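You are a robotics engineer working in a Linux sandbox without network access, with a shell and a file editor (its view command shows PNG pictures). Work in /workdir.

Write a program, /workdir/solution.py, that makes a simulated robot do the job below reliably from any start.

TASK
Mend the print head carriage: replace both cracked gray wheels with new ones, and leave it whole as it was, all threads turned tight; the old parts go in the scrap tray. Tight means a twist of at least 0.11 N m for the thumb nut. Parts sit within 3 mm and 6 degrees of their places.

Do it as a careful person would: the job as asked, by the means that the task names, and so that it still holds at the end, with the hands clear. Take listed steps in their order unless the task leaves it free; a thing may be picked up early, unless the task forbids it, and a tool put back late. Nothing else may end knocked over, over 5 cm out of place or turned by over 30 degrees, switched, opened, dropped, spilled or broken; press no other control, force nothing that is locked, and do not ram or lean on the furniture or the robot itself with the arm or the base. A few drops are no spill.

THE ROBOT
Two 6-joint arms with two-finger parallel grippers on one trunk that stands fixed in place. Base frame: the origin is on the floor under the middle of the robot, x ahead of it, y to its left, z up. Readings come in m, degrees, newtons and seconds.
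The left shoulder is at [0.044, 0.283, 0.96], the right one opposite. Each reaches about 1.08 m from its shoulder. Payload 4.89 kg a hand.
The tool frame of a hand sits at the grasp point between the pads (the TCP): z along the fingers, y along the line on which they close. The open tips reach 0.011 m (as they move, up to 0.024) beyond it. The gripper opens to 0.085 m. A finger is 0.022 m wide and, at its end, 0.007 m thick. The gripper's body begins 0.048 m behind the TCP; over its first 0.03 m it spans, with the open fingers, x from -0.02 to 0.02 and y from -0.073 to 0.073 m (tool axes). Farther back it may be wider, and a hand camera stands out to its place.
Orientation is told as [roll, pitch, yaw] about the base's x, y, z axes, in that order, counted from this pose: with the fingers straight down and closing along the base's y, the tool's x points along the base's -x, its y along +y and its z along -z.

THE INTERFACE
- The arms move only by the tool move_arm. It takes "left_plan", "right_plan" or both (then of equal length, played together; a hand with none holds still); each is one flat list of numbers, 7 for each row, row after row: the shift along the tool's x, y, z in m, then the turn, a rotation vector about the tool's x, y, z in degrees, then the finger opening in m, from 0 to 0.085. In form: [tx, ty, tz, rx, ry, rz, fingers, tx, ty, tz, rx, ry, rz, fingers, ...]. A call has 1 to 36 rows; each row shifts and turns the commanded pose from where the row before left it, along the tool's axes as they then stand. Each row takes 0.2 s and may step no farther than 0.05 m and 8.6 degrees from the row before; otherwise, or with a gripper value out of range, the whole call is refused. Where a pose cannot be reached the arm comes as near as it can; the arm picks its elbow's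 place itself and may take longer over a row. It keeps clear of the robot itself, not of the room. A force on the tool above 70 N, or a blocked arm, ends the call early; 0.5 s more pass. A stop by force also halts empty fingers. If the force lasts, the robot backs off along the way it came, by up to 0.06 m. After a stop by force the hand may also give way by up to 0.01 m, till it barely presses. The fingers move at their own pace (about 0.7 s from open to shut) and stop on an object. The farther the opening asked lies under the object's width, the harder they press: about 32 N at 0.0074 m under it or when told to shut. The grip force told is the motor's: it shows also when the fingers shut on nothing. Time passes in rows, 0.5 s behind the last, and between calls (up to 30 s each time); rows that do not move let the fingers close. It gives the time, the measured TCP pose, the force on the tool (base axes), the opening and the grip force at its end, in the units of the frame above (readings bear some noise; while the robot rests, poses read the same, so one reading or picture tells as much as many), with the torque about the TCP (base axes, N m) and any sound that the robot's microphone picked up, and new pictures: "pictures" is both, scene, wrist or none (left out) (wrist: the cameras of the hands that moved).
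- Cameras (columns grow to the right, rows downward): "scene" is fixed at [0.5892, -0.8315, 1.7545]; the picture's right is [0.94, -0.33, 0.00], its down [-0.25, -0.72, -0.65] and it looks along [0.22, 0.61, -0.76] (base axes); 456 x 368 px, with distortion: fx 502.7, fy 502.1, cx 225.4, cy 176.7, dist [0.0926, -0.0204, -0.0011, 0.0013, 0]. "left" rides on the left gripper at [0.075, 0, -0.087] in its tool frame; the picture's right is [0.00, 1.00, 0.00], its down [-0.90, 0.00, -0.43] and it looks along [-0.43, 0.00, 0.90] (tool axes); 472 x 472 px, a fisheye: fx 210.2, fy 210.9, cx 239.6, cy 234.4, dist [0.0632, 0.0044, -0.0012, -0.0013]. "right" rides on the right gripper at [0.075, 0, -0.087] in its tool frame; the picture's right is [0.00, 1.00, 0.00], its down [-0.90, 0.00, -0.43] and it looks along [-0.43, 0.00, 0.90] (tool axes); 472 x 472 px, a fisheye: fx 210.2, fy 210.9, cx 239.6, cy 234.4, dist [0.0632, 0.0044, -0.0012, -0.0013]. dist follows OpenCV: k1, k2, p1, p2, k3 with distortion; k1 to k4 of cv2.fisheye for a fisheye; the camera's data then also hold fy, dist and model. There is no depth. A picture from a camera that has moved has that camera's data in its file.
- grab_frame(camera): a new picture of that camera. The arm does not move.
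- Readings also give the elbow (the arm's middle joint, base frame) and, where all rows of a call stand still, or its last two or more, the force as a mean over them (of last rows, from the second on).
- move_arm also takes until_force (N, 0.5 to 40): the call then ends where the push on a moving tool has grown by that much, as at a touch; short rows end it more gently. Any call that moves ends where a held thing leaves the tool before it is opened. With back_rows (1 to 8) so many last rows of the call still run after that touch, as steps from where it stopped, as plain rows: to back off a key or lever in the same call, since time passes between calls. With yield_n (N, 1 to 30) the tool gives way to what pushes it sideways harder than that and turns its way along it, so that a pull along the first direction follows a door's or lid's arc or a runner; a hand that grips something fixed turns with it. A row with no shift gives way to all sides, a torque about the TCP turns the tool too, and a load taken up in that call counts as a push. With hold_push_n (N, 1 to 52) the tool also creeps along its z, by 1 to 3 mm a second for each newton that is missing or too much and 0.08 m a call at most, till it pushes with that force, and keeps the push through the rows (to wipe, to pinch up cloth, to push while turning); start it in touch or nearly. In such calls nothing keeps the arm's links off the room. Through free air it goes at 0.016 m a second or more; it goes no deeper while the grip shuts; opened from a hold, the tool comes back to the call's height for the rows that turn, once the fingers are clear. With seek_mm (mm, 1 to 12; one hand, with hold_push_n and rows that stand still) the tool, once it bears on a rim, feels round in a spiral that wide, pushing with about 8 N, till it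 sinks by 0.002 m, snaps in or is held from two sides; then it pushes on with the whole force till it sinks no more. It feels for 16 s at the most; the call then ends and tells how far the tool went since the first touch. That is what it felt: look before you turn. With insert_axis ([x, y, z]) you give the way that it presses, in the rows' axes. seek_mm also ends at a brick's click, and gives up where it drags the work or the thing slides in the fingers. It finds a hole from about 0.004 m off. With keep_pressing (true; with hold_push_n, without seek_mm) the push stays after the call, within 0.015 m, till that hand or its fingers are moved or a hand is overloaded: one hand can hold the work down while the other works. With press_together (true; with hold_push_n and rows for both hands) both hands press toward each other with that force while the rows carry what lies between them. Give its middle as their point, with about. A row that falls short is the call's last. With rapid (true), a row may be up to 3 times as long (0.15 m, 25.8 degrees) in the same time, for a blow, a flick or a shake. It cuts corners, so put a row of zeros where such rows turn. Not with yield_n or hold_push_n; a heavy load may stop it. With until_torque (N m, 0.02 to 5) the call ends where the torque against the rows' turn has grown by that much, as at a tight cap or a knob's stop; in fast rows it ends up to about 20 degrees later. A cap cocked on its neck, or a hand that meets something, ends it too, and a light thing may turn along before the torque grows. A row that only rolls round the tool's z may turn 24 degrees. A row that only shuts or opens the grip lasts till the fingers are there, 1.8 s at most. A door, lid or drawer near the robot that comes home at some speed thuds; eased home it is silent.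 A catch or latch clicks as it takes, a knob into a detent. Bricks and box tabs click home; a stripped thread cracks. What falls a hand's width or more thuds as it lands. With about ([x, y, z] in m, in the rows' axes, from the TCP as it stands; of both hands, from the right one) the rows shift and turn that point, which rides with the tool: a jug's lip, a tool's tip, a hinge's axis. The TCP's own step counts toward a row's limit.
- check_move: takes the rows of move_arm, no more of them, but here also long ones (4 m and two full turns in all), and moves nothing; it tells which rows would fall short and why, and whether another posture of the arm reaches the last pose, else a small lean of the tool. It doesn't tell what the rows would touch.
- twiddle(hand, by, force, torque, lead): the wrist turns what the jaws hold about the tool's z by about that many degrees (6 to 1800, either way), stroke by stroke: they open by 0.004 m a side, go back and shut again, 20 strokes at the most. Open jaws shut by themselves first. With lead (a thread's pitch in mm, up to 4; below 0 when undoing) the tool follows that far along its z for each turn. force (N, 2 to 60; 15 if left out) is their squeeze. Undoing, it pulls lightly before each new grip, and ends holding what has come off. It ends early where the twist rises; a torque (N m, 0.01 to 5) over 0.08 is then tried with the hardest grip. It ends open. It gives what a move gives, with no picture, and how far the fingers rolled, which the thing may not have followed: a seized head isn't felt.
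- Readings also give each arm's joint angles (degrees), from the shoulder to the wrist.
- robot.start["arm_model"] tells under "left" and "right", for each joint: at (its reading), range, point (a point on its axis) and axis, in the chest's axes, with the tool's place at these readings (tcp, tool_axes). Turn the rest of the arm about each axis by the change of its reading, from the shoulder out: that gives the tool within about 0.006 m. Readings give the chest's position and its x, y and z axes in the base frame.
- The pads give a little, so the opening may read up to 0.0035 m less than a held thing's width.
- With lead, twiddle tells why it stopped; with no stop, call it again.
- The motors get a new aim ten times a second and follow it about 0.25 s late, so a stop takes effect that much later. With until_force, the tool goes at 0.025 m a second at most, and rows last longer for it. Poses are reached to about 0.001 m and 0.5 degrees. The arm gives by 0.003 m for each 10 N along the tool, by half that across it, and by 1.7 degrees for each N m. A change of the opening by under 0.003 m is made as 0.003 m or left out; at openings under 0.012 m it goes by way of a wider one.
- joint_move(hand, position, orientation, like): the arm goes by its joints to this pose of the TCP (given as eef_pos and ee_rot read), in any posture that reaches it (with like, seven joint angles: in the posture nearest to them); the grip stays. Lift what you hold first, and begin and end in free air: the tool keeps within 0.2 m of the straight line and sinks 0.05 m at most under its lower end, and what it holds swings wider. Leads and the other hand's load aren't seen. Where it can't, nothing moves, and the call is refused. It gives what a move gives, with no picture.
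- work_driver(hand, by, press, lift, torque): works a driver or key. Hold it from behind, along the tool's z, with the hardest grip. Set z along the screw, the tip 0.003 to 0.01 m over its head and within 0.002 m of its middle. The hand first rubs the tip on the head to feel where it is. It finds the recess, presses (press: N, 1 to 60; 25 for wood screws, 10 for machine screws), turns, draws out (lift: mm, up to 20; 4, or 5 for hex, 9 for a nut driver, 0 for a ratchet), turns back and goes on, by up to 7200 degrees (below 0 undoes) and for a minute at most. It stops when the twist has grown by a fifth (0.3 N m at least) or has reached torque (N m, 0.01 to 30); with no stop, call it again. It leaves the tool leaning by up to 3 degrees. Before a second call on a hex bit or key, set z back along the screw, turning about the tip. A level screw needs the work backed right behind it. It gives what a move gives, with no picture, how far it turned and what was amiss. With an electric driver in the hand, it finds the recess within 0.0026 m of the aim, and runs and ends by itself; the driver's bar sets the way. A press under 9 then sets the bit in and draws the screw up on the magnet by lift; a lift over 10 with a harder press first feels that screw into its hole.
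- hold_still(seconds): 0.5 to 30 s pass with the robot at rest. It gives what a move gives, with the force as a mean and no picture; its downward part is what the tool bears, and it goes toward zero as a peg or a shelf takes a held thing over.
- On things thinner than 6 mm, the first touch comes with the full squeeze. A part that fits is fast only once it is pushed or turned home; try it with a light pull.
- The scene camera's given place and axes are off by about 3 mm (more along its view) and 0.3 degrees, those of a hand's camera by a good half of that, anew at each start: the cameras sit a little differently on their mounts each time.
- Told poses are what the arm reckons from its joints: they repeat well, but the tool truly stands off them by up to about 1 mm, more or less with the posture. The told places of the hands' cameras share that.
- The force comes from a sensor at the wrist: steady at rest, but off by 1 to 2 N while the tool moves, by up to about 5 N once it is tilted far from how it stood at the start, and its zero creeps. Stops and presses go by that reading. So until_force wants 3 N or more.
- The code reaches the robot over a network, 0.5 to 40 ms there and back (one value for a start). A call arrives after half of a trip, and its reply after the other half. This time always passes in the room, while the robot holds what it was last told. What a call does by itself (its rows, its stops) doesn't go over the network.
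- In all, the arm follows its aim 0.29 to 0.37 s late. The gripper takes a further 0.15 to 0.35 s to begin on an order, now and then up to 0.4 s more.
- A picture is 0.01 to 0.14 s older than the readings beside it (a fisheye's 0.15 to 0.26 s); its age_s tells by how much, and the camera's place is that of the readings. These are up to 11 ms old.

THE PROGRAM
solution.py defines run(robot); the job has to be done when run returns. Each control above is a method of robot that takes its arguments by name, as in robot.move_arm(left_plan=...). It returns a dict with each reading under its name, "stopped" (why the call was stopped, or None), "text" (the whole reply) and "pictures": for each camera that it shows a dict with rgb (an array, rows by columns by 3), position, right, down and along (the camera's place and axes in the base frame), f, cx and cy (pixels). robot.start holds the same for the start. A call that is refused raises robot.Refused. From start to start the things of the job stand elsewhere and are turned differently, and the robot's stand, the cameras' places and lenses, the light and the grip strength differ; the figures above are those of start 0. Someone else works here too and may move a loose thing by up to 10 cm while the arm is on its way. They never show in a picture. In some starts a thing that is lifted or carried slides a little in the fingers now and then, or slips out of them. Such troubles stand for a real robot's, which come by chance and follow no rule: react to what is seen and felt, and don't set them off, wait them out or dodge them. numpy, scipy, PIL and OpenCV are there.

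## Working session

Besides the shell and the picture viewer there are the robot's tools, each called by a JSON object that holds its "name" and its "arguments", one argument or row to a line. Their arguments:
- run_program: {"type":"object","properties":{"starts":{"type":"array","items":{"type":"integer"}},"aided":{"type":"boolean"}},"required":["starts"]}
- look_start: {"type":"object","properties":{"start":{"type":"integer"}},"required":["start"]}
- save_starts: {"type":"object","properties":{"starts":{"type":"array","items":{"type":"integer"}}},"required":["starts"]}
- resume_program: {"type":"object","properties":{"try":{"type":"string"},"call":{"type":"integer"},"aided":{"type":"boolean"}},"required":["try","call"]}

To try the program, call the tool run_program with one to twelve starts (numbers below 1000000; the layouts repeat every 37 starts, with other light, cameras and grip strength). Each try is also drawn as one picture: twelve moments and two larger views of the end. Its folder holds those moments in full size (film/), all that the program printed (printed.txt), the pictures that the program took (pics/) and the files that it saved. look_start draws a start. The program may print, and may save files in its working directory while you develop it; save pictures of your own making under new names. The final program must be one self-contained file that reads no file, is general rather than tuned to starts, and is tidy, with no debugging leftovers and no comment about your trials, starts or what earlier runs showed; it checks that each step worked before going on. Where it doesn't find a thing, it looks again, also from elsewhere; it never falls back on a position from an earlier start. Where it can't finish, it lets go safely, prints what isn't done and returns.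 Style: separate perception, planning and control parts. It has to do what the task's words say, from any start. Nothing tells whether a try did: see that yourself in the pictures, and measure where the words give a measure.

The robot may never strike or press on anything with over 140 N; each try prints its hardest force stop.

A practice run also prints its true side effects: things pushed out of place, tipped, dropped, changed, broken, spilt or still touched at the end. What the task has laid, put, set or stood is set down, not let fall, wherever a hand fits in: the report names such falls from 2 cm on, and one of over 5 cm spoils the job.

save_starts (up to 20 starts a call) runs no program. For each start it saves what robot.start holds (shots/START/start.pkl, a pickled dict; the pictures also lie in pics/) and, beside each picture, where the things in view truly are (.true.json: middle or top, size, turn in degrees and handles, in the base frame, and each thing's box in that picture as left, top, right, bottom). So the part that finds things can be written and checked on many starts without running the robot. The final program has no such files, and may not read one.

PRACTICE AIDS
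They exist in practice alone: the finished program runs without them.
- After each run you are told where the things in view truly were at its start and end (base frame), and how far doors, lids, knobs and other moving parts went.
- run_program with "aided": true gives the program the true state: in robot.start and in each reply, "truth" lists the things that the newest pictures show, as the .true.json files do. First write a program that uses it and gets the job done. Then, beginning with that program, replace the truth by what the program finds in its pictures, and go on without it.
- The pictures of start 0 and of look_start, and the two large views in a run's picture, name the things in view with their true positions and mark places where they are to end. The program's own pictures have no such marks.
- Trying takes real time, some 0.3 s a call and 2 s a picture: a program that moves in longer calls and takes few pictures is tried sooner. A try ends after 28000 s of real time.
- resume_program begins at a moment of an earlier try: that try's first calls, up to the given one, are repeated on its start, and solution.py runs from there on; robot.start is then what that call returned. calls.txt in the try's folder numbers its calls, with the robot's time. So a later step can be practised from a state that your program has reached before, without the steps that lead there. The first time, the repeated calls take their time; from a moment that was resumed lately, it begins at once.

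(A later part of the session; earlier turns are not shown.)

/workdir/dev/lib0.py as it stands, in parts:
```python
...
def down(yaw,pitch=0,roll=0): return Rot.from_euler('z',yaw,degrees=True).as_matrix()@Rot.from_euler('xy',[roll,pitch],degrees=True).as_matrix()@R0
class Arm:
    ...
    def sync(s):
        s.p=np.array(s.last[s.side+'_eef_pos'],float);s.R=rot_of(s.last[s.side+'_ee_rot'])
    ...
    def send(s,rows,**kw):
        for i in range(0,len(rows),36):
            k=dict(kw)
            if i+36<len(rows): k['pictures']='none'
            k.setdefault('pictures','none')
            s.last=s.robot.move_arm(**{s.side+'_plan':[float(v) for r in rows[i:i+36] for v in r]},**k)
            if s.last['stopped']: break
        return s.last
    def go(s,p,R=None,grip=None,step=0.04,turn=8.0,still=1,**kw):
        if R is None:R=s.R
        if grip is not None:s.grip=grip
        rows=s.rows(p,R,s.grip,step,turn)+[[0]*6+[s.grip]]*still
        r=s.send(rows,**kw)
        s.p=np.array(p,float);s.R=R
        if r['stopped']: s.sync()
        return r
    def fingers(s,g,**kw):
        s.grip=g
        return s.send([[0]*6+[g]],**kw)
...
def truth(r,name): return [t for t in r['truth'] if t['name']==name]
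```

View /workdir/dev/m.png

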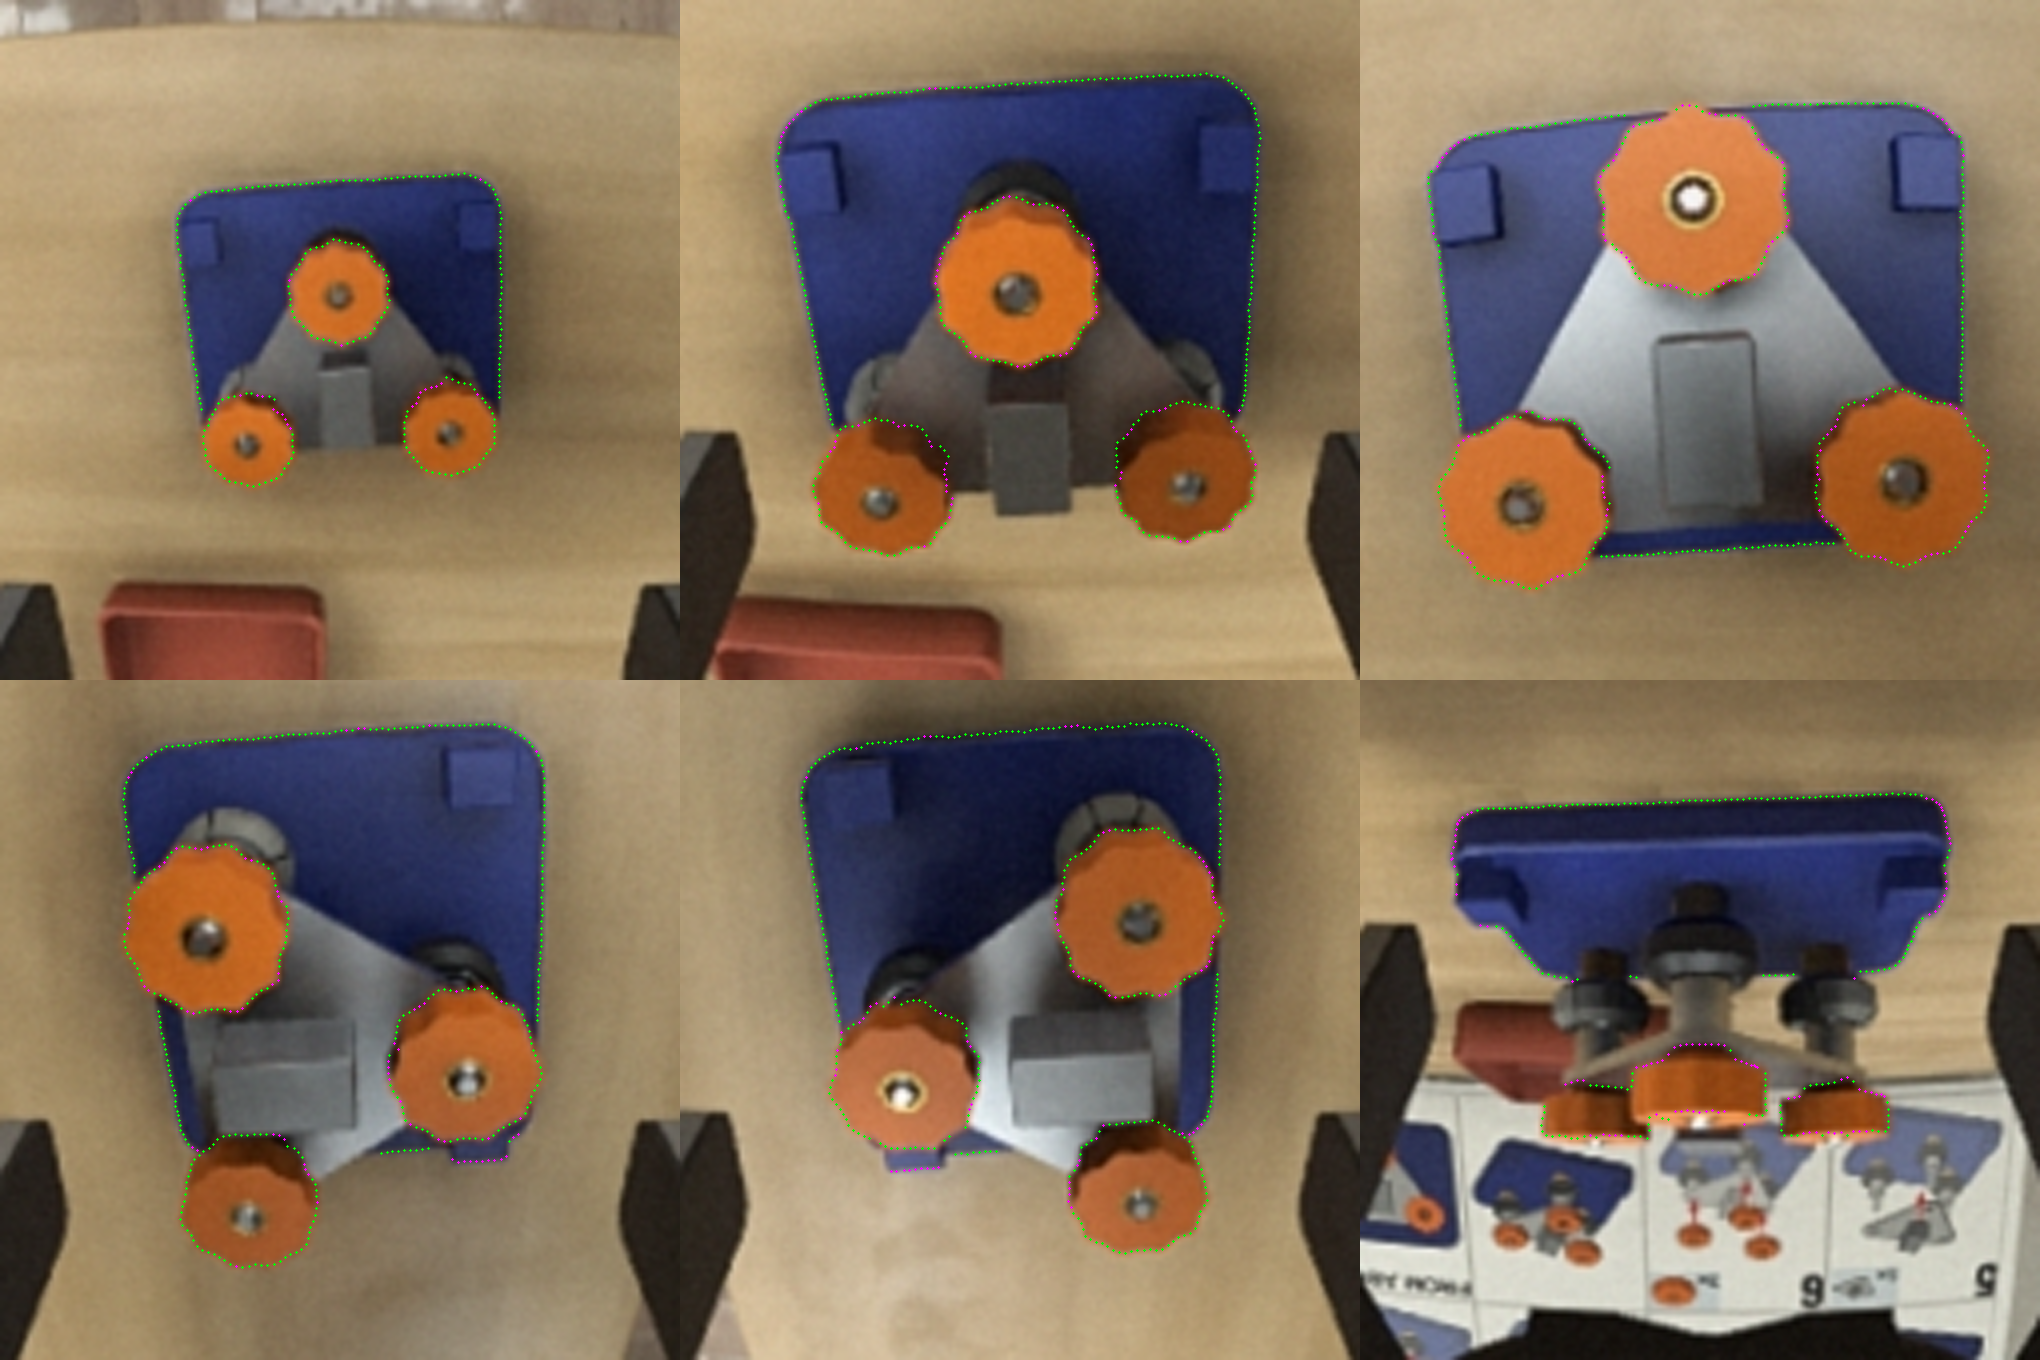

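```bash
cd /workdir; cat > dev/e6.py <<'E'
import time
pics=[]
def allt(r): 
    return r.get('truth',[])
def snap(robot,A,tag,cam=None):
    r=robot.grab_frame(camera=cam or A.side); pics.append(dict(tag=tag,side=A.side,pos=A.last[A.side+'_eef_pos'],rot=A.last[A.side+'_ee_rot'],w=A.last[A.side+'_grip_width'],pic=r['pictures'][cam or A.side],truth=r['truth']))
    pickle.dump(pics,open('pics.pkl','wb')); return r
def gather(robot):
    L=Arm(robot,'left');R=Arm(robot,'right')
    car=truth(robot.start,'print head carriage')[0]
    c=np.array(car['centre']);a=car['yaw']
    L.go([L.p[0],max(L.p[1],0.42),1.02]);R.go([R.p[0],min(R.p[1],-0.3),1.02])
    for y in (0.45,0.2):
        L.go([0.80,y,0.96],down(0));snap(robot,L,'survey')
    L.go([0.6,0.45,1.0])
    for y in (-0.25,-0.02):
        R.go([0.80,y,0.96],down(0));snap(robot,R,'survey')
    R.go([0.55,-0.45,1.0]);snap(robot,R,'scene','scene')
    A=L
    if np.hypot(c[0]-.06,c[1]-.42)>np.hypot(c[0]-.06,c[1]+.42): A=R; L.go([0.55,0.45,1.0])
    A.go([c[0],c[1],0.9]);snap(robot,A,'cal')
    for yaw,z,off in [(0,0.83,0),(0,0.83,0.04),(60,0.86,0.0),(120,0.83,0),(120,0.84,0.05),(-60,0.83,0.02),(-120,0.83,0),(-120,0.88,0.04)]:
        d=np.array([math.cos(math.radians(yaw)),math.sin(math.radians(yaw)),0])*off
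        if abs(yaw-(-60))<1: A.go(A.p,down(20),turn=8)
        A.go([c[0]+d[0],c[1]+d[1],z],down(yaw),still=2);snap(robot,A,'cal')
    A.go([c[0],c[1],0.86],down(0))
    for t in truth(robot.start,'roller wheel'):
        w=t['centre']
        if w[2]<0.75 and np.hypot(w[0]-.06,w[1]-(.42 if A is L else -.42))<0.89:
            A.go([w[0],w[1],0.86]);snap(robot,A,'wheel');A.go([w[0],w[1],0.80]);snap(robot,A,'wheel');A.go([w[0],w[1],0.86])
def show(r,names):
    print('     ',[(t['name'][:5],t['centre'],t['yaw'],t['tilt']) for t in r.get('truth',[]) if t['name'] in names],'real %.0f'%(time.time()-T0))
def strip(robot):
    L=Arm(robot,'left')
    car=truth(robot.start,'print head carriage')[0]
    def frame():
        car=truth(snap(robot,L,'frame'),'print head carriage')[0]
        c=np.array(car['centre']);a=car['yaw']
        ex=np.array([math.cos(math.radians(a)),math.sin(math.radians(a)),0]);ey=np.array([-ex[1],ex[0],0])
        return c,a,ex,ey
    c=np.array(car['centre'])
    L.go([c[0],c[1],0.86],down(0))
    S=[(0.028,0.0205,106),(-0.028,0.0205,74),(0,-0.0205,0)]
    spots=[(0.70,0.37),(0.70,0.43),(0.70,0.49),(0.80,0.24),(0.72,0.14),(0.72,0.09),(0.78,0.14),(0.78,0.08)]
    def setdown(k,tipgap,w,reach):
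        p=spots[k]
        L.go([p[0],p[1],L.p[2]],step=0.02,pictures='none');L.show('carried')
        L.go([p[0],p[1],0.74+tipgap+reach+0.004],step=0.02);snap(robot,L,'held low')
        L.go([p[0],p[1],0.74+tipgap+reach-0.004],step=0.002,until_force=3,still=0);L.show('down');L.sync()
        L.fingers(w+0.01);snap(robot,L,'released')
        L.go([p[0],p[1],0.80],step=0.02);r=snap(robot,L,'parked');show(r,('thumb nut','front plate','aluminum spacer','cracked gray wheel'))
        L.go([p[0],p[1],0.84],step=0.02)
    def lift(z0,dz):
        L.go([L.p[0],L.p[1],z0+0.003],step=0.001,still=2);L.show('lift3')
        L.go([L.p[0],L.p[1],z0+dz],step=0.004,still=2,until_force=4);L.show('lifted');snap(robot,L,'held')
    for k,(sx,sy,fd) in enumerate(S):
        c,a,ex,ey=frame();n=c+sx*ex+sy*ey
        n=min((np.array(t['centre']) for t in pics[-1]['truth'] if t['name']=='thumb nut'),key=lambda p:np.linalg.norm(p-n))*0.5+n*0.5
        yaw=(a+fd)%180-90
        L.go([n[0],n[1],0.84],down(yaw-22),grip=0.032,still=2);snap(robot,L,'hover')
        L.go([n[0],n[1],0.812],still=2,step=0.01);L.show('b')
        g=0
        L.send([[0]*6+[g],[0,0,0.008,0,0,0,g]]+[[0,0,0,0,0,-15,g]]*3+[[0,0,-0.008,0,0,0,g],[0]*6+[0.032]]);L.sync();L.show('broke')
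        L.go([n[0],n[1],0.83]);L.fingers(0.009)
        d=-L.last['left_joint angles'][6]-168;m=int(abs(d)/24)+1
        L.send([[0,0,0,0,0,-d/m,0.009]]*m);L.sync()
        L.go([n[0],n[1],0.8262],still=2)
        top=0.7962
        for i in range(7):
            dz=L.last['left_eef_pos'][2]-(top+0.0245-0.0015)
            L.send([[0,0,dz,0,0,0,0.009]]+[[0,0,0,0,0,-24,0.009]]*14);L.show('spun%d'%i)
            if i<6: L.send([[0,0,-0.005,0,0,0,0.009],[0]*6+[0.009]]+[[0,0,0,0,0,24,0.009]]*14)
            top+=0.0008*330/360
        L.send([[0,0,-0.008,0,0,0,0.009],[0]*6+[0.033]]);L.sync()
        d=(yaw-L.last['left_ee_rot'][2]);d=d-360 if d>0 else d;m=int(abs(d)/24)+1
        L.send([[0,0,0,0,0,-d/m,0.033]]*m);L.sync()
        L.go([n[0],n[1],0.8158],down(yaw),grip=0.033,step=0.01);L.fingers(0.019);L.show('gripped');snap(robot,L,'gripped')
        lift(0.8158,0.022)
        setdown(k,0.0025,0.025,0.0243)
        L.go([c[0],c[1],0.86],down(0))
    c,a,ex,ey=frame();n=c+0.010*ey;yaw=(a+0)%180-90
    L.go([n[0],n[1],0.84],down(yaw),grip=0.024,still=2);snap(robot,L,'hover')
    L.go([n[0],n[1],0.8125],step=0.01);L.fingers(0.007);L.show('gripped');snap(robot,L,'gripped')
    lift(0.8125,0.028)
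    setdown(3,0.007,0.014,0.0246)
    k=4
    for name,zb,w in (('spacer',0.770,0.012),('wheel',0.759,0.024)):
        for sx,sy,fd in S[:2]:
            L.go([c[0],c[1],0.84],down(0))
            c,a,ex,ey=frame();n=c+sx*ex+sy*ey;yaw=(a+fd)%180-90
            L.go([n[0],n[1],0.835],down(yaw),grip=w+0.01,still=2);snap(robot,L,'hover')
            z=zb+0.002+0.0245
            L.go([n[0],n[1],z],step=0.01);snap(robot,L,'around');L.fingers(w-0.005);L.show('gripped '+name);snap(robot,L,'gripped')
            lift(z,0.805-zb)
            setdown(k,0.002,w,0.0245);k+=1
    for yaw,z,off in [(0,0.86,0),(0,0.83,0.04),(90,0.83,0),(-90,0.83,0.0)]:
        d=np.array([math.cos(math.radians(yaw)),math.sin(math.radians(yaw)),0])*off
        L.go([c[0]+d[0],c[1]+d[1],z],down(yaw),still=2,grip=0.085);snap(robot,L,'bare')
    L.go([c[0]-0.07,c[1],0.85],down(0))
    L.go([c[0]-0.06,c[1],0.80],down(0,-35),still=2);snap(robot,L,'side')
    L.go([c[0]-0.06,c[1],0.86],down(0))
    L.go([0.8,0.25,0.96]);snap(robot,L,'survey')
    L.go([0.6,0.45,1.0]);snap(robot,L,'scene','scene')
def run(robot):
    global T0;T0=time.time()
    c=truth(robot.start,'print head carriage')[0]['centre']
    if c[:2]==[0.684,0.253]: strip(robot)
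    else: gather(robot)
E
cat dev/lib0.py dev/e6.py > solution.py
```

```text
(no output)
```

{"name": "run_program", "arguments": {
  "starts": [7,0,1,3,5,9,12,19,20,27,31,32],
  "aided": true
}}

```text
start 7: the program ran to its end; ended at 387 s after 235 calls; force stops 3, the hardest at 86 N; side effects: none; picture: runs/008_start7/film.png
truly, at the start (base frame, m): print head carriage middle [0.684, 0.253, 0.769], turned -87.0 degrees; roller wheel middle [0.77, 0.351, 0.745], turned -134.0 degrees; roller wheel middle [0.8, 0.451, 0.745], turned -150.0 degrees; roller wheel middle [0.664, 0.252, 0.764], turned -87.0 degrees; front plate middle [0.684, 0.253, 0.79], turned -87.0 degrees; thumb nut middle [0.703, 0.282, 0.79], turned -87.0 degrees; thumb nut middle [0.706, 0.226, 0.79], turned -87.0 degrees; thumb nut middle [0.664, 0.252, 0.79], turned -87.0 degrees; cracked gray wheel middle [0.703, 0.282, 0.764], turned -87.0 degrees; cracked gray wheel middle [0.706, 0.226, 0.764], turned -87.0 degrees; scrap tray inside top [0.79, -0.04, 0.744], turned -90.0 degrees; scrap tray middle [0.79, -0.04, 0.751], turned -90.0 degrees
truly, at the end (base frame, m): print head carriage middle [0.782, 0.04, 0.769], turned -53.0 degrees; roller wheel middle [0.77, 0.351, 0.745], turned -134.0 degrees; roller wheel middle [0.8, 0.451, 0.745], turned -150.0 degrees; roller wheel middle [0.766, 0.027, 0.764], turned -53.0 degrees; front plate middle [0.782, 0.039, 0.79], turned -53.0 degrees; thumb nut middle [0.7, 0.417, 0.746], turned -39.0 degrees; thumb nut middle [0.7, 0.371, 0.746], turned 28.0 degrees; thumb nut middle [0.766, 0.028, 0.795], turned 108.0 degrees; cracked gray wheel middle [0.781, 0.074, 0.764], turned -63.0 degrees; cracked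 gray wheel middle [0.815, 0.029, 0.764], turned -53.0 degrees; scrap tray inside top [0.798, -0.078, 0.744], turned -75.0 degrees; scrap tray middle [0.798, -0.078, 0.751], turned -75.0 degrees
s [0.7217, 0.1411, 0.7923] rot [0.6, -0.2, -63.1] F [-0.4, -0.8, 7.4] T [-0.03, -0.1, -0.15] w 0.0388 gf 20.0 stop None cmd [0.7215 0.1414 0.7885]
lifted t 331.4 pos [0.7227, 0.1419, 0.807] rot [0.7, -0.4, -63.2] F [0.3, 1.1, 7.5] T [0.02, -0.06, -0.01] w 0.0168 gf 0.0 stop stopped in row 5 (left hand): the force on the tool changed by as much as was asked; the commanded pose now lies on the row's line, as far along as the tool got cmd [0.7227 0.1419 0.807 ]
carried t 332.9 pos [0.7776, 0.1394, 0.8081] rot [0.1, 0.2, -63.2] F [-4.8, 0.5, 12.2] T [-0.07, 0.19, -0.02] w 0.0208 gf 1.9 stop None cmd [0.78  0.14  0.807]
down t 335.2 pos [0.7804, 0.1385, 0.8069] rot [-0.9, 0.2, -63.4] F [0.6, 0.2, 1.5] T [0.04, -0.08, -0.01] w 0.0188 gf 0.1 stop stopped in row 3 (left hand): the force on the tool changed by as much as was asked; the commanded pose now lies on the row's line, as far along as the tool got cmd [0.7804 0.1385 0.8069]
      [('front', [0.74, 0.152, 0.79], -62.0, 0), ('thumb', [0.7, 0.417, 0.746], -39.0, 0), ('thumb', [0.7, 0.371, 0.746], 28.0, 0), ('thumb', [0.722, 0.143, 0.795], 99.0, 0), ('crack', [0.745, 0.187, 0.764], -62.0, 0), ('crack', [0.771, 0.137, 0.764], -63.0, 0)] real 1116
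gripped wheel t 347.6 pos [0.7442, 0.1878, 0.7851] rot [0.1, 0.1, -78.1] F [-0.3, -0.4, 0.0] T [0.05, -0.02, 0.0] w 0.024 gf 19.8 stop None cmd [0.745  0.1873 0.7855]
lift3 t 349.5 pos [0.7442, 0.188, 0.788] rot [0.1, 0.1, -78.1] F [-0.5, 0.1, -0.7] T [-0.03, -0.05, -0.01] w 0.024 gf 19.9 stop None cmd [0.745  0.1873 0.7885]
lifted t 352.7 pos [0.7445, 0.1881, 0.8311] rot [0.1, 0.2, -78.1] F [-0.3, 0.1, -3.0] T [0.03, -0.03, -0.01] w 0.024 gf 20.1 stop None cmd [0.745  0.1873 0.8315]
carried t 354.9 pos [0.7791, 0.081, 0.831] rot [0.1, -0.1, -78.1] F [-0.9, 0.9, -2.4] T [-0.09, -0.08, -0.01] w 0.024 gf 19.7 stop None cmd [0.78   0.08   0.8315]
down t 357.7 pos [0.7801, 0.0808, 0.7746] rot [0.3, -0.3, -78.0] F [-0.3, -0.7, -0.2] T [0.07, -0.02, 0.01] w 0.0228 gf 17.0 stop stopped in row 3 (left hand): the force on the tool changed by as much as was asked; the commanded pose now lies on the row's line, as far along as the tool got cmd [0.7801 0.0808 0.7746]
      [('alumi', [0.781, 0.074, 0.775], -68.0, 0), ('front', [0.782, 0.039, 0.79], -53.0, 0), ('thumb', [0.7, 0.417, 0.746], -39.0, 0), ('thumb', [0.7, 0.371, 0.746], 28.0, 0), ('thumb', [0.766, 0.028, 0.795], 108.0, 0), ('crack', [0.781, 0.074, 0.764], -63.0, 0), ('crack', [0.815, 0.029, 0.764], -53.0, 0)] real 1187

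start 0: the program ran to its end; ended at 51 s after 39 calls; force stops 0; side effects: none; picture: runs/008_start0/film.png
truly, at the start (base frame, m): print head carriage middle [0.835, -0.085, 0.769], turned -93.0 degrees; roller wheel middle [0.754, 0.113, 0.745], turned -133.0 degrees; roller wheel middle [0.866, 0.218, 0.745], turned 111.0 degrees; roller wheel middle [0.815, -0.084, 0.764], turned -93.0 degrees; front plate middle [0.835, -0.085, 0.79], turned -93.0 degrees; thumb nut middle [0.857, -0.058, 0.79], turned -93.0 degrees; thumb nut middle [0.854, -0.114, 0.79], turned -93.0 degrees; thumb nut middle [0.815, -0.084, 0.79], turned -93.0 degrees; cracked gray wheel middle [0.857, -0.058, 0.764], turned -93.0 degrees; cracked gray wheel middle [0.854, -0.114, 0.764], turned -93.0 degrees; scrap tray inside top [0.84, -0.24, 0.744], turned -90.0 degrees; scrap tray middle [0.84, -0.24, 0.751], turned -90.0 degrees
truly, at the end (base frame, m): print head carriage middle [0.835, -0.085, 0.769], turned -93.0 degrees; roller wheel middle [0.754, 0.113, 0.745], turned -133.0 degrees; aluminum spacer middle [0.857, -0.058, 0.775], turned -93.0 degrees; roller wheel middle [0.866, 0.218, 0.745], turned 111.0 degrees; brass spacer middle [0.815, -0.084, 0.754], turned -93.0 degrees; roller wheel middle [0.815, -0.084, 0.764], turned -93.0 degrees; aluminum spacer middle [0.815, -0.084, 0.775], turned -93.0 degrees; front plate middle [0.835, -0.085, 0.79], turned -93.0 degrees; thumb nut middle [0.857, -0.058, 0.79], turned -93.0 degrees; thumb nut middle [0.854, -0.114, 0.79], turned -93.0 degrees; thumb nut middle [0.815, -0.084, 0.79], turned -93.0 degrees; cracked gray wheel middle [0.857, -0.058, 0.764], turned -93.0 degrees; cracked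 gray wheel middle [0.854, -0.114, 0.764], turned -93.0 degrees; scrap tray inside top [0.84, -0.24, 0.744], turned -90.0 degrees; leaflet middle [1.1, -0.024, 0.873], turned -71.0 degrees; scrap tray middle [0.84, -0.24, 0.751], turned -90.0 degrees

start 1: the program ran to its end; ended at 53 s after 43 calls; force stops 0; side effects: none; picture: runs/008_start1/film.png
truly, at the start (base frame, m): print head carriage middle [0.775, 0.24, 0.769], turned -67.0 degrees; brass spacer middle [0.782, 0.273, 0.754], turned -67.0 degrees; roller wheel middle [0.64, 0.278, 0.745], turned -27.0 degrees; aluminum spacer middle [0.782, 0.273, 0.775], turned -67.0 degrees; brass spacer middle [0.804, 0.222, 0.754], turned -67.0 degrees; roller wheel middle [0.824, 0.379, 0.745], turned 76.0 degrees; brass spacer middle [0.756, 0.232, 0.754], turned -67.0 degrees; roller wheel middle [0.756, 0.232, 0.764], turned -67.0 degrees; aluminum spacer middle [0.756, 0.232, 0.775], turned -67.0 degrees; front plate middle [0.775, 0.24, 0.79], turned -67.0 degrees; thumb nut middle [0.782, 0.273, 0.79], turned -67.0 degrees; thumb nut middle [0.804, 0.222, 0.79], turned -67.0 degrees; thumb nut middle [0.756, 0.232, 0.79], turned -67.0 degrees; cracked gray wheel middle [0.782, 0.273, 0.764], turned -67.0 degrees; cracked gray wheel middle [0.804, 0.222, 0.764], turned -67.0 degrees; scrap tray inside top [0.79, -0.04, 0.744], turned -90.0 degrees
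truly, at the end (base frame, m): print head carriage middle [0.775, 0.24, 0.769], turned -67.0 degrees; brass spacer middle [0.782, 0.273, 0.754], turned -67.0 degrees; roller wheel middle [0.648, 0.224, 0.745], turned -28.0 degrees; aluminum spacer middle [0.782, 0.273, 0.775], turned -67.0 degrees; brass spacer middle [0.804, 0.222, 0.754], turned -67.0 degrees; roller wheel middle [0.824, 0.379, 0.745], turned 76.0 degrees; aluminum spacer middle [0.804, 0.222, 0.775], turned -67.0 degrees; brass spacer middle [0.756, 0.232, 0.754], turned -67.0 degrees; roller wheel middle [0.756, 0.232, 0.764], turned -67.0 degrees; aluminum spacer middle [0.756, 0.232, 0.775], turned -67.0 degrees; front plate middle [0.775, 0.24, 0.79], turned -67.0 degrees; thumb nut middle [0.782, 0.273, 0.79], turned -67.0 degrees; thumb nut middle [0.804, 0.222, 0.79], turned -67.0 degrees; thumb nut middle [0.756, 0.232, 0.79], turned -67.0 degrees; cracked gray wheel middle [0.782, 0.273, 0.764], turned -67.0 degrees; cracked gray wheel middle [0.804, 0.222, 0.764], turned -67.0 degrees

start 3: the program ran to its end; ended at 54 s after 43 calls; force stops 0; side effects: none; picture: runs/008_start3/film.png
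truly, at the start (base frame, m): print head carriage middle [0.66, 0.13, 0.769], turned -61.0 degrees; brass spacer middle [0.664, 0.164, 0.754], turned -61.0 degrees; roller wheel middle [0.81, 0.269, 0.745], turned 52.0 degrees; roller wheel middle [0.633, 0.395, 0.745], turned -95.0 degrees; aluminum spacer middle [0.691, 0.115, 0.775], turned -61.0 degrees; roller wheel middle [0.642, 0.12, 0.764], turned -61.0 degrees; aluminum spacer middle [0.642, 0.12, 0.775], turned -61.0 degrees; front plate middle [0.66, 0.13, 0.79], turned -61.0 degrees; thumb nut middle [0.664, 0.164, 0.79], turned -61.0 degrees; thumb nut middle [0.691, 0.115, 0.79], turned -61.0 degrees; thumb nut middle [0.642, 0.12, 0.79], turned -61.0 degrees; cracked gray wheel middle [0.664, 0.164, 0.764], turned -61.0 degrees; cracked gray wheel middle [0.691, 0.115, 0.764], turned -61.0 degrees; scrap tray inside top [0.79, -0.14, 0.744], turned -90.0 degrees; scrap tray middle [0.79, -0.14, 0.751], turned -90.0 degrees
truly, at the end (base frame, m): print head carriage middle [0.66, 0.13, 0.769], turned -61.0 degrees; brass spacer middle [0.664, 0.164, 0.754], turned -61.0 degrees; roller wheel middle [0.81, 0.269, 0.745], turned 52.0 degrees; aluminum spacer middle [0.664, 0.164, 0.775], turned -61.0 degrees; brass spacer middle [0.691, 0.115, 0.754], turned -61.0 degrees; roller wheel middle [0.633, 0.395, 0.745], turned -95.0 degrees; aluminum spacer middle [0.691, 0.115, 0.775], turned -61.0 degrees; brass spacer middle [0.642, 0.12, 0.754], turned -61.0 degrees; roller wheel middle [0.642, 0.12, 0.764], turned -61.0 degrees; aluminum spacer middle [0.642, 0.12, 0.775], turned -61.0 degrees; front plate middle [0.66, 0.13, 0.79], turned -61.0 degrees; thumb nut middle [0.664, 0.164, 0.79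], turned -61.0 degrees; thumb nut middle [0.691, 0.115, 0.79], turned -61.0 degrees; thumb nut middle [0.642, 0.12, 0.79], turned -61.0 degrees; cracked gray wheel middle [0.664, 0.164, 0.764], turned -61.0 degrees; cracked gray wheel middle [0.691, 0.115, 0.764], turned -61.0 degrees

start 5: the program ran to its end; ended at 54 s after 43 calls; force stops 0; side effects: none; picture: runs/008_start5/film.png
truly, at the start (base frame, m): print head carriage middle [0.787, 0.125, 0.769], turned -155.0 degrees; brass spacer middle [0.821, 0.118, 0.754], turned -155.0 degrees; roller wheel middle [0.885, 0.511, 0.745], turned -176.0 degrees; aluminum spacer middle [0.821, 0.118, 0.775], turned -155.0 degrees; brass spacer middle [0.77, 0.095, 0.754], turned -155.0 degrees; roller wheel middle [0.753, 0.412, 0.745], turned -168.0 degrees; aluminum spacer middle [0.77, 0.095, 0.775], turned -155.0 degrees; roller wheel middle [0.779, 0.143, 0.764], turned -155.0 degrees; front plate middle [0.787, 0.125, 0.79], turned -155.0 degrees; thumb nut middle [0.821, 0.118, 0.79], turned -155.0 degrees; thumb nut middle [0.77, 0.095, 0.79], turned -155.0 degrees; thumb nut middle [0.779, 0.143, 0.79], turned -155.0 degrees; cracked gray wheel middle [0.821, 0.118, 0.764], turned -155.0 degrees; cracked gray wheel middle [0.77, 0.095, 0.764], turned -155.0 degrees; scrap tray inside top [0.84, -0.04, 0.744], turned -90.0 degrees
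truly, at the end (base frame, m): print head carriage middle [0.787, 0.125, 0.769], turned -155.0 degrees; brass spacer middle [0.821, 0.118, 0.754], turned -155.0 degrees; roller wheel middle [0.885, 0.511, 0.745], turned -176.0 degrees; aluminum spacer middle [0.821, 0.118, 0.775], turned -155.0 degrees; brass spacer middle [0.77, 0.095, 0.754], turned -155.0 degrees; roller wheel middle [0.753, 0.412, 0.745], turned -168.0 degrees; aluminum spacer middle [0.77, 0.095, 0.775], turned -155.0 degrees; brass spacer middle [0.779, 0.143, 0.754], turned -155.0 degrees; roller wheel middle [0.779, 0.143, 0.764], turned -155.0 degrees; aluminum spacer middle [0.779, 0.143, 0.775], turned -155.0 degrees; front plate middle [0.787, 0.125, 0.79], turned -155.0 degrees; thumb nut middle [0.821, 0.118, 0.79], turned -155.0 degrees; thumb nut middle [0.77, 0.095, 0.79], turned -155.0 degrees; thumb nut middle [0.779, 0.143, 0.79], turned -155.0 degrees; cracked gray wheel middle [0.821, 0.118, 0.764], turned -155.0 degrees; cracked gray wheel middle [0.77, 0.095, 0.764], turned -155.0 degrees

start 9: the program ran to its end; ended at 55 s after 43 calls; force stops 0; side effects: none; picture: runs/008_start9/film.png
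truly, at the start (base frame, m): print head carriage middle [0.786, 0.245, 0.769], turned -44.0 degrees; brass spacer middle [0.78, 0.279, 0.754], turned -44.0 degrees; roller wheel middle [0.695, 0.081, 0.745], turned -169.0 degrees; aluminum spacer middle [0.78, 0.279, 0.775], turned -44.0 degrees; roller wheel middle [0.773, 0.378, 0.745], turned -26.0 degrees; brass spacer middle [0.772, 0.23, 0.754], turned -44.0 degrees; roller wheel middle [0.772, 0.23, 0.764], turned -44.0 degrees; aluminum spacer middle [0.772, 0.23, 0.775], turned -44.0 degrees; front plate middle [0.786, 0.245, 0.79], turned -44.0 degrees; thumb nut middle [0.78, 0.279, 0.79], turned -44.0 degrees; thumb nut middle [0.82, 0.24, 0.79], turned -44.0 degrees; thumb nut middle [0.772, 0.23, 0.79], turned -44.0 degrees; cracked gray wheel middle [0.78, 0.279, 0.764], turned -44.0 degrees; cracked gray wheel middle [0.82, 0.24, 0.764], turned -44.0 degrees; scrap tray inside top [0.79, -0.09, 0.744], turned -90.0 degrees; scrap tray middle [0.79, -0.09, 0.751], turned -90.0 degrees
truly, at the end (base frame, m): print head carriage middle [0.786, 0.245, 0.769], turned -44.0 degrees; brass spacer middle [0.78, 0.279, 0.754], turned -44.0 degrees; roller wheel middle [0.695, 0.081, 0.745], turned -169.0 degrees; aluminum spacer middle [0.78, 0.279, 0.775], turned -44.0 degrees; roller wheel middle [0.773, 0.378, 0.745], turned -26.0 degrees; brass spacer middle [0.772, 0.23, 0.754], turned -44.0 degrees; roller wheel middle [0.772, 0.23, 0.764], turned -44.0 degrees; aluminum spacer middle [0.772, 0.23, 0.775], turned -44.0 degrees; front plate middle [0.786, 0.245, 0.79], turned -44.0 degrees; thumb nut middle [0.78, 0.279, 0.79], turned -44.0 degrees; thumb nut middle [0.82, 0.24, 0.79], turned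 -44.0 degrees; thumb nut middle [0.772, 0.23, 0.79], turned -44.0 degrees; cracked gray wheel middle [0.78, 0.279, 0.764], turned -44.0 degrees; cracked gray wheel middle [0.82, 0.24, 0.764], turned -44.0 degrees; scrap tray inside top [0.79, -0.09, 0.744], turned -90.0 degrees; leaflet middle [1.055, 0.226, 0.873], turned -71.0 degrees

start 12: the program ran to its end; ended at 58 s after 43 calls; force stops 0; side effects: none; picture: runs/008_start12/film.png
truly, at the start (base frame, m): print head carriage middle [0.78, 0.466, 0.769], turned -75.0 degrees; roller wheel middle [0.664, 0.189, 0.745], turned -133.0 degrees; roller wheel middle [0.643, -0.007, 0.745], turned -97.0 degrees; roller wheel middle [0.76, 0.461, 0.764], turned -75.0 degrees; front plate middle [0.779, 0.466, 0.79], turned -75.0 degrees; thumb nut middle [0.792, 0.498, 0.79], turned -75.0 degrees; thumb nut middle [0.806, 0.444, 0.79], turned -75.0 degrees; thumb nut middle [0.76, 0.461, 0.79], turned -75.0 degrees; cracked gray wheel middle [0.792, 0.498, 0.764], turned -75.0 degrees; cracked gray wheel middle [0.806, 0.444, 0.764], turned -75.0 degrees; scrap tray inside top [0.833, 0.106, 0.744], turned 127.0 degrees
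truly, at the end (base frame, m): print head carriage middle [0.78, 0.466, 0.769], turned -75.0 degrees; roller wheel middle [0.664, 0.189, 0.745], turned -133.0 degrees; brass spacer middle [0.806, 0.444, 0.754], turned -75.0 degrees; roller wheel middle [0.643, -0.007, 0.745], turned -97.0 degrees; roller wheel middle [0.76, 0.461, 0.764], turned -75.0 degrees; front plate middle [0.779, 0.466, 0.79], turned -75.0 degrees; thumb nut middle [0.792, 0.498, 0.79], turned -75.0 degrees; thumb nut middle [0.806, 0.444, 0.79], turned -75.0 degrees; thumb nut middle [0.76, 0.461, 0.79], turned -75.0 degrees; cracked gray wheel middle [0.806, 0.444, 0.764], turned -75.0 degrees; scrap tray inside top [0.833, 0.106, 0.744], turned 127.0 degrees; scrap tray middle [0.833, 0.106, 0.751], turned 127.0 degrees; leaflet middle [1.088, 0.069, 0.873], turned -78.0 degrees

start 19: the program ran to its end; ended at 52 s after 38 calls; force stops 0; side effects: none; picture: runs/008_start19/film.png
truly, at the start (base frame, m): print head carriage middle [0.887, 0.465, 0.769], turned -113.0 degrees; brass spacer middle [0.917, 0.483, 0.754], turned -113.0 degrees; roller wheel middle [0.965, 0.328, 0.745], turned -51.0 degrees; aluminum spacer middle [0.917, 0.483, 0.775], turned -113.0 degrees; brass spacer middle [0.895, 0.432, 0.754], turned -113.0 degrees; roller wheel middle [0.805, 0.122, 0.745], turned 19.0 degrees; aluminum spacer middle [0.895, 0.432, 0.775], turned -113.0 degrees; brass spacer middle [0.868, 0.473, 0.754], turned -113.0 degrees; roller wheel middle [0.868, 0.473, 0.764], turned -113.0 degrees; aluminum spacer middle [0.868, 0.473, 0.775], turned -113.0 degrees; front plate middle [0.887, 0.465, 0.79], turned -113.0 degrees; thumb nut middle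 [0.917, 0.483, 0.79], turned -113.0 degrees; thumb nut middle [0.895, 0.432, 0.79], turned -113.0 degrees; thumb nut middle [0.868, 0.473, 0.79], turned -113.0 degrees; cracked gray wheel middle [0.917, 0.483, 0.764], turned -113.0 degrees; cracked gray wheel middle [0.895, 0.432, 0.764], turned -113.0 degrees
truly, at the end (base frame, m): print head carriage middle [0.887, 0.465, 0.769], turned -113.0 degrees; brass spacer middle [0.917, 0.483, 0.754], turned -113.0 degrees; roller wheel middle [0.965, 0.328, 0.745], turned -51.0 degrees; aluminum spacer middle [0.917, 0.483, 0.775], turned -113.0 degrees; brass spacer middle [0.895, 0.432, 0.754], turned -113.0 degrees; roller wheel middle [0.805, 0.122, 0.745], turned 19.0 degrees; aluminum spacer middle [0.895, 0.432, 0.775], turned -113.0 degrees; brass spacer middle [0.868, 0.473, 0.754], turned -113.0 degrees; roller wheel middle [0.868, 0.473, 0.764], turned -113.0 degrees; aluminum spacer middle [0.868, 0.473, 0.775], turned -113.0 degrees; front plate middle [0.887, 0.465, 0.79], turned -113.0 degrees; thumb nut middle [0.917, 0.483, 0.79], turned -113.0 degrees; thumb nut middle [0.895, 0.432, 0.79], turned -113.0 degrees; thumb nut middle [0.868, 0.473, 0.79], turned -113.0 degrees; cracked gray wheel middle [0.917, 0.483, 0.764], turned -113.0 degrees; cracked gray wheel middle [0.895, 0.432, 0.764], turned -113.0 degrees

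start 20: the program ran to its end; ended at 49 s after 38 calls; force stops 0; side effects: none; picture: runs/008_start20/film.png
truly, at the start (base frame, m): print head carriage middle [0.832, 0.183, 0.769], turned -117.0 degrees; roller wheel middle [1.005, -0.041, 0.745], turned 133.0 degrees; aluminum spacer middle [0.862, 0.199, 0.775], turned -117.0 degrees; roller wheel middle [0.912, 0.344, 0.745], turned -169.0 degrees; roller wheel middle [0.814, 0.192, 0.764], turned -117.0 degrees; aluminum spacer middle [0.814, 0.192, 0.775], turned -117.0 degrees; front plate middle [0.832, 0.183, 0.79], turned -117.0 degrees; thumb nut middle [0.862, 0.199, 0.79], turned -117.0 degrees; thumb nut middle [0.837, 0.149, 0.79], turned -117.0 degrees; thumb nut middle [0.814, 0.192, 0.79], turned -117.0 degrees; cracked gray wheel middle [0.862, 0.199, 0.764], turned -117.0 degrees; scrap tray inside top [0.841, 0.008, 0.744], turned 55.0 degrees
truly, at the end (base frame, m): print head carriage middle [0.832, 0.183, 0.769], turned -117.0 degrees; brass spacer middle [0.862, 0.199, 0.754], turned -117.0 degrees; roller wheel middle [1.005, -0.041, 0.745], turned 133.0 degrees; aluminum spacer middle [0.862, 0.199, 0.775], turned -117.0 degrees; roller wheel middle [0.912, 0.344, 0.745], turned -169.0 degrees; brass spacer middle [0.814, 0.192, 0.754], turned -117.0 degrees; roller wheel middle [0.814, 0.192, 0.764], turned -117.0 degrees; aluminum spacer middle [0.814, 0.192, 0.775], turned -117.0 degrees; front plate middle [0.832, 0.183, 0.79], turned -117.0 degrees; thumb nut middle [0.862, 0.199, 0.79], turned -117.0 degrees; thumb nut middle [0.837, 0.149, 0.79], turned -117.0 degrees; thumb nut middle [0.814, 0.192, 0.79], turned -117.0 degrees; cracked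 gray wheel middle [0.862, 0.199, 0.764], turned -117.0 degrees; cracked gray wheel middle [0.837, 0.149, 0.764], turned -117.0 degrees; scrap tray inside top [0.841, 0.008, 0.744], turned 55.0 degrees; scrap tray middle [0.841, 0.008, 0.751], turned 55.0 degrees

start 27: the program ran to its end; ended at 53 s after 43 calls; force stops 0; side effects: none; picture: runs/008_start27/film.png
truly, at the start (base frame, m): print head carriage middle [0.847, 0.032, 0.769], turned -7.0 degrees; roller wheel middle [0.808, 0.305, 0.745], turned 48.0 degrees; roller wheel middle [0.905, 0.257, 0.745], turned -100.0 degrees; roller wheel middle [0.845, 0.011, 0.764], turned -7.0 degrees; front plate middle [0.847, 0.032, 0.79], turned -7.0 degrees; thumb nut middle [0.821, 0.055, 0.79], turned -7.0 degrees; thumb nut middle [0.877, 0.049, 0.79], turned -7.0 degrees; thumb nut middle [0.845, 0.011, 0.79], turned -7.0 degrees; cracked gray wheel middle [0.821, 0.055, 0.764], turned -7.0 degrees; cracked gray wheel middle [0.877, 0.049, 0.764], turned -7.0 degrees; scrap tray inside top [0.94, -0.09, 0.744], turned -90.0 degrees
truly, at the end (base frame, m): print head carriage middle [0.847, 0.032, 0.769], turned -7.0 degrees; brass spacer middle [0.821, 0.055, 0.754], turned -7.0 degrees; roller wheel middle [0.808, 0.305, 0.745], turned 48.0 degrees; aluminum spacer middle [0.821, 0.055, 0.775], turned -7.0 degrees; brass spacer middle [0.877, 0.049, 0.754], turned -7.0 degrees; roller wheel middle [0.905, 0.257, 0.745], turned -100.0 degrees; aluminum spacer middle [0.877, 0.049, 0.775], turned -7.0 degrees; brass spacer middle [0.845, 0.011, 0.754], turned -7.0 degrees; roller wheel middle [0.845, 0.011, 0.764], turned -7.0 degrees; front plate middle [0.847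, 0.032, 0.79], turned -7.0 degrees; thumb nut middle [0.821, 0.055, 0.79], turned -7.0 degrees; thumb nut middle [0.877, 0.049, 0.79], turned -7.0 degrees; thumb nut middle [0.845, 0.011, 0.79], turned -7.0 degrees; cracked gray wheel middle [0.821, 0.055, 0.764], turned -7.0 degrees; cracked gray wheel middle [0.877, 0.049, 0.764], turned -7.0 degrees; scrap tray inside top [0.94, -0.09, 0.744], turned -90.0 degrees

start 31: the program ran to its end; ended at 54 s after 43 calls; force stops 0; side effects: none; picture: runs/008_start31/film.png
truly, at the start (base frame, m): print head carriage middle [0.676, 0.077, 0.769], turned -114.0 degrees; roller wheel middle [0.796, 0.207, 0.745], turned 52.0 degrees; brass spacer middle [0.683, 0.044, 0.754], turned -114.0 degrees; roller wheel middle [0.653, 0.259, 0.745], turned -75.0 degrees; aluminum spacer middle [0.683, 0.044, 0.775], turned -114.0 degrees; brass spacer middle [0.658, 0.086, 0.754], turned -114.0 degrees; roller wheel middle [0.658, 0.086, 0.764], turned -114.0 degrees; aluminum spacer middle [0.658, 0.086, 0.775], turned -114.0 degrees; front plate middle [0.676, 0.078, 0.79], turned -114.0 degrees; thumb nut middle [0.706, 0.095, 0.79], turned -114.0 degrees; thumb nut middle [0.683, 0.044, 0.79], turned -114.0 degrees; thumb nut middle [0.658, 0.086, 0.79], turned -114.0 degrees; cracked gray wheel middle [0.706, 0.095, 0.764], turned -114.0 degrees; cracked gray wheel middle [0.683, 0.044, 0.764], turned -114.0 degrees; scrap tray inside top [0.79, -0.14, 0.744], turned -90.0 degrees; scrap tray middle [0.79, -0.14, 0.751], turned -90.0 degrees
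truly, at the end (base frame, m): print head carriage middle [0.676, 0.077, 0.769], turned -114.0 degrees; brass spacer middle [0.706, 0.095, 0.754], turned -114.0 degrees; roller wheel middle [0.796, 0.207, 0.745], turned 52.0 degrees; aluminum spacer middle [0.706, 0.095, 0.775], turned -114.0 degrees; brass spacer middle [0.683, 0.044, 0.754], turned -114.0 degrees; roller wheel middle [0.653, 0.259, 0.745], turned -75.0 degrees; aluminum spacer middle [0.683, 0.044, 0.775], turned -114.0 degrees; brass spacer middle [0.658, 0.086, 0.754], turned -114.0 degrees; roller wheel middle [0.658, 0.086, 0.764], turned -114.0 degrees; aluminum spacer middle [0.658, 0.086, 0.775], turned -114.0 degrees; front plate middle [0.676, 0.078, 0.79], turned -114.0 degrees; thumb nut middle [0.706, 0.095, 0.79], turned -114.0 degrees; thumb nut middle [0.683, 0.044, 0.79], turned -114.0 degrees; thumb nut middle [0.658, 0.086, 0.79], turned -114.0 degrees; cracked gray wheel middle [0.706, 0.095, 0.764], turned -114.0 degrees; cracked gray wheel middle [0.683, 0.044, 0.764], turned -114.0 degrees

start 32: the program ran to its end; ended at 55 s after 43 calls; force stops 0; side effects: none; picture: runs/008_start32/film.png
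truly, at the start (base frame, m): print head carriage middle [0.744, 0.314, 0.769], turned -133.0 degrees; roller wheel middle [0.644, 0.047, 0.745], turned -165.0 degrees; roller wheel middle [0.78, 0.21, 0.745], turned -87.0 degrees; roller wheel middle [0.729, 0.328, 0.764], turned -133.0 degrees; front plate middle [0.743, 0.314, 0.79], turned -133.0 degrees; thumb nut middle [0.777, 0.321, 0.79], turned -133.0 degrees; thumb nut middle [0.739, 0.28, 0.79], turned -133.0 degrees; thumb nut middle [0.729, 0.328, 0.79], turned -133.0 degrees; cracked gray wheel middle [0.777, 0.321, 0.764], turned -133.0 degrees; cracked gray wheel middle [0.739, 0.28, 0.764], turned -133.0 degrees; scrap tray inside top [0.783, 0.04, 0.744], turned 74.0 degrees; scrap tray middle [0.783, 0.04, 0.751], turned 74.0 degrees
truly, at the end (base frame, m): print head carriage middle [0.744, 0.314, 0.769], turned -133.0 degrees; roller wheel middle [0.644, 0.047, 0.745], turned -165.0 degrees; roller wheel middle [0.78, 0.21, 0.745], turned -87.0 degrees; aluminum spacer middle [0.739, 0.28, 0.775], turned -133.0 degrees; brass spacer middle [0.729, 0.328, 0.754], turned -133.0 degrees; roller wheel middle [0.729, 0.328, 0.764], turned -133.0 degrees; aluminum spacer middle [0.729, 0.328, 0.775], turned -133.0 degrees; front plate middle [0.743, 0.314, 0.79], turned -133.0 degrees; thumb nut middle [0.777, 0.321, 0.79], turned -133.0 degrees; thumb nut middle [0.739, 0.28, 0.79], turned -133.0 degrees; thumb nut middle [0.729, 0.328, 0.79], turned -133.0 degrees; cracked gray wheel middle [0.777, 0.321, 0.764], turned -133.0 degrees; cracked gray wheel middle [0.739, 0.28, 0.764], turned -133.0 degrees; scrap tray inside top [0.783, 0.04, 0.744], turned 74.0 degrees; scrap tray middle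 [0.783, 0.04, 0.751], turned 74.0 degrees; leaflet middle [1.002, 0.024, 0.873], turned -97.0 degrees
```

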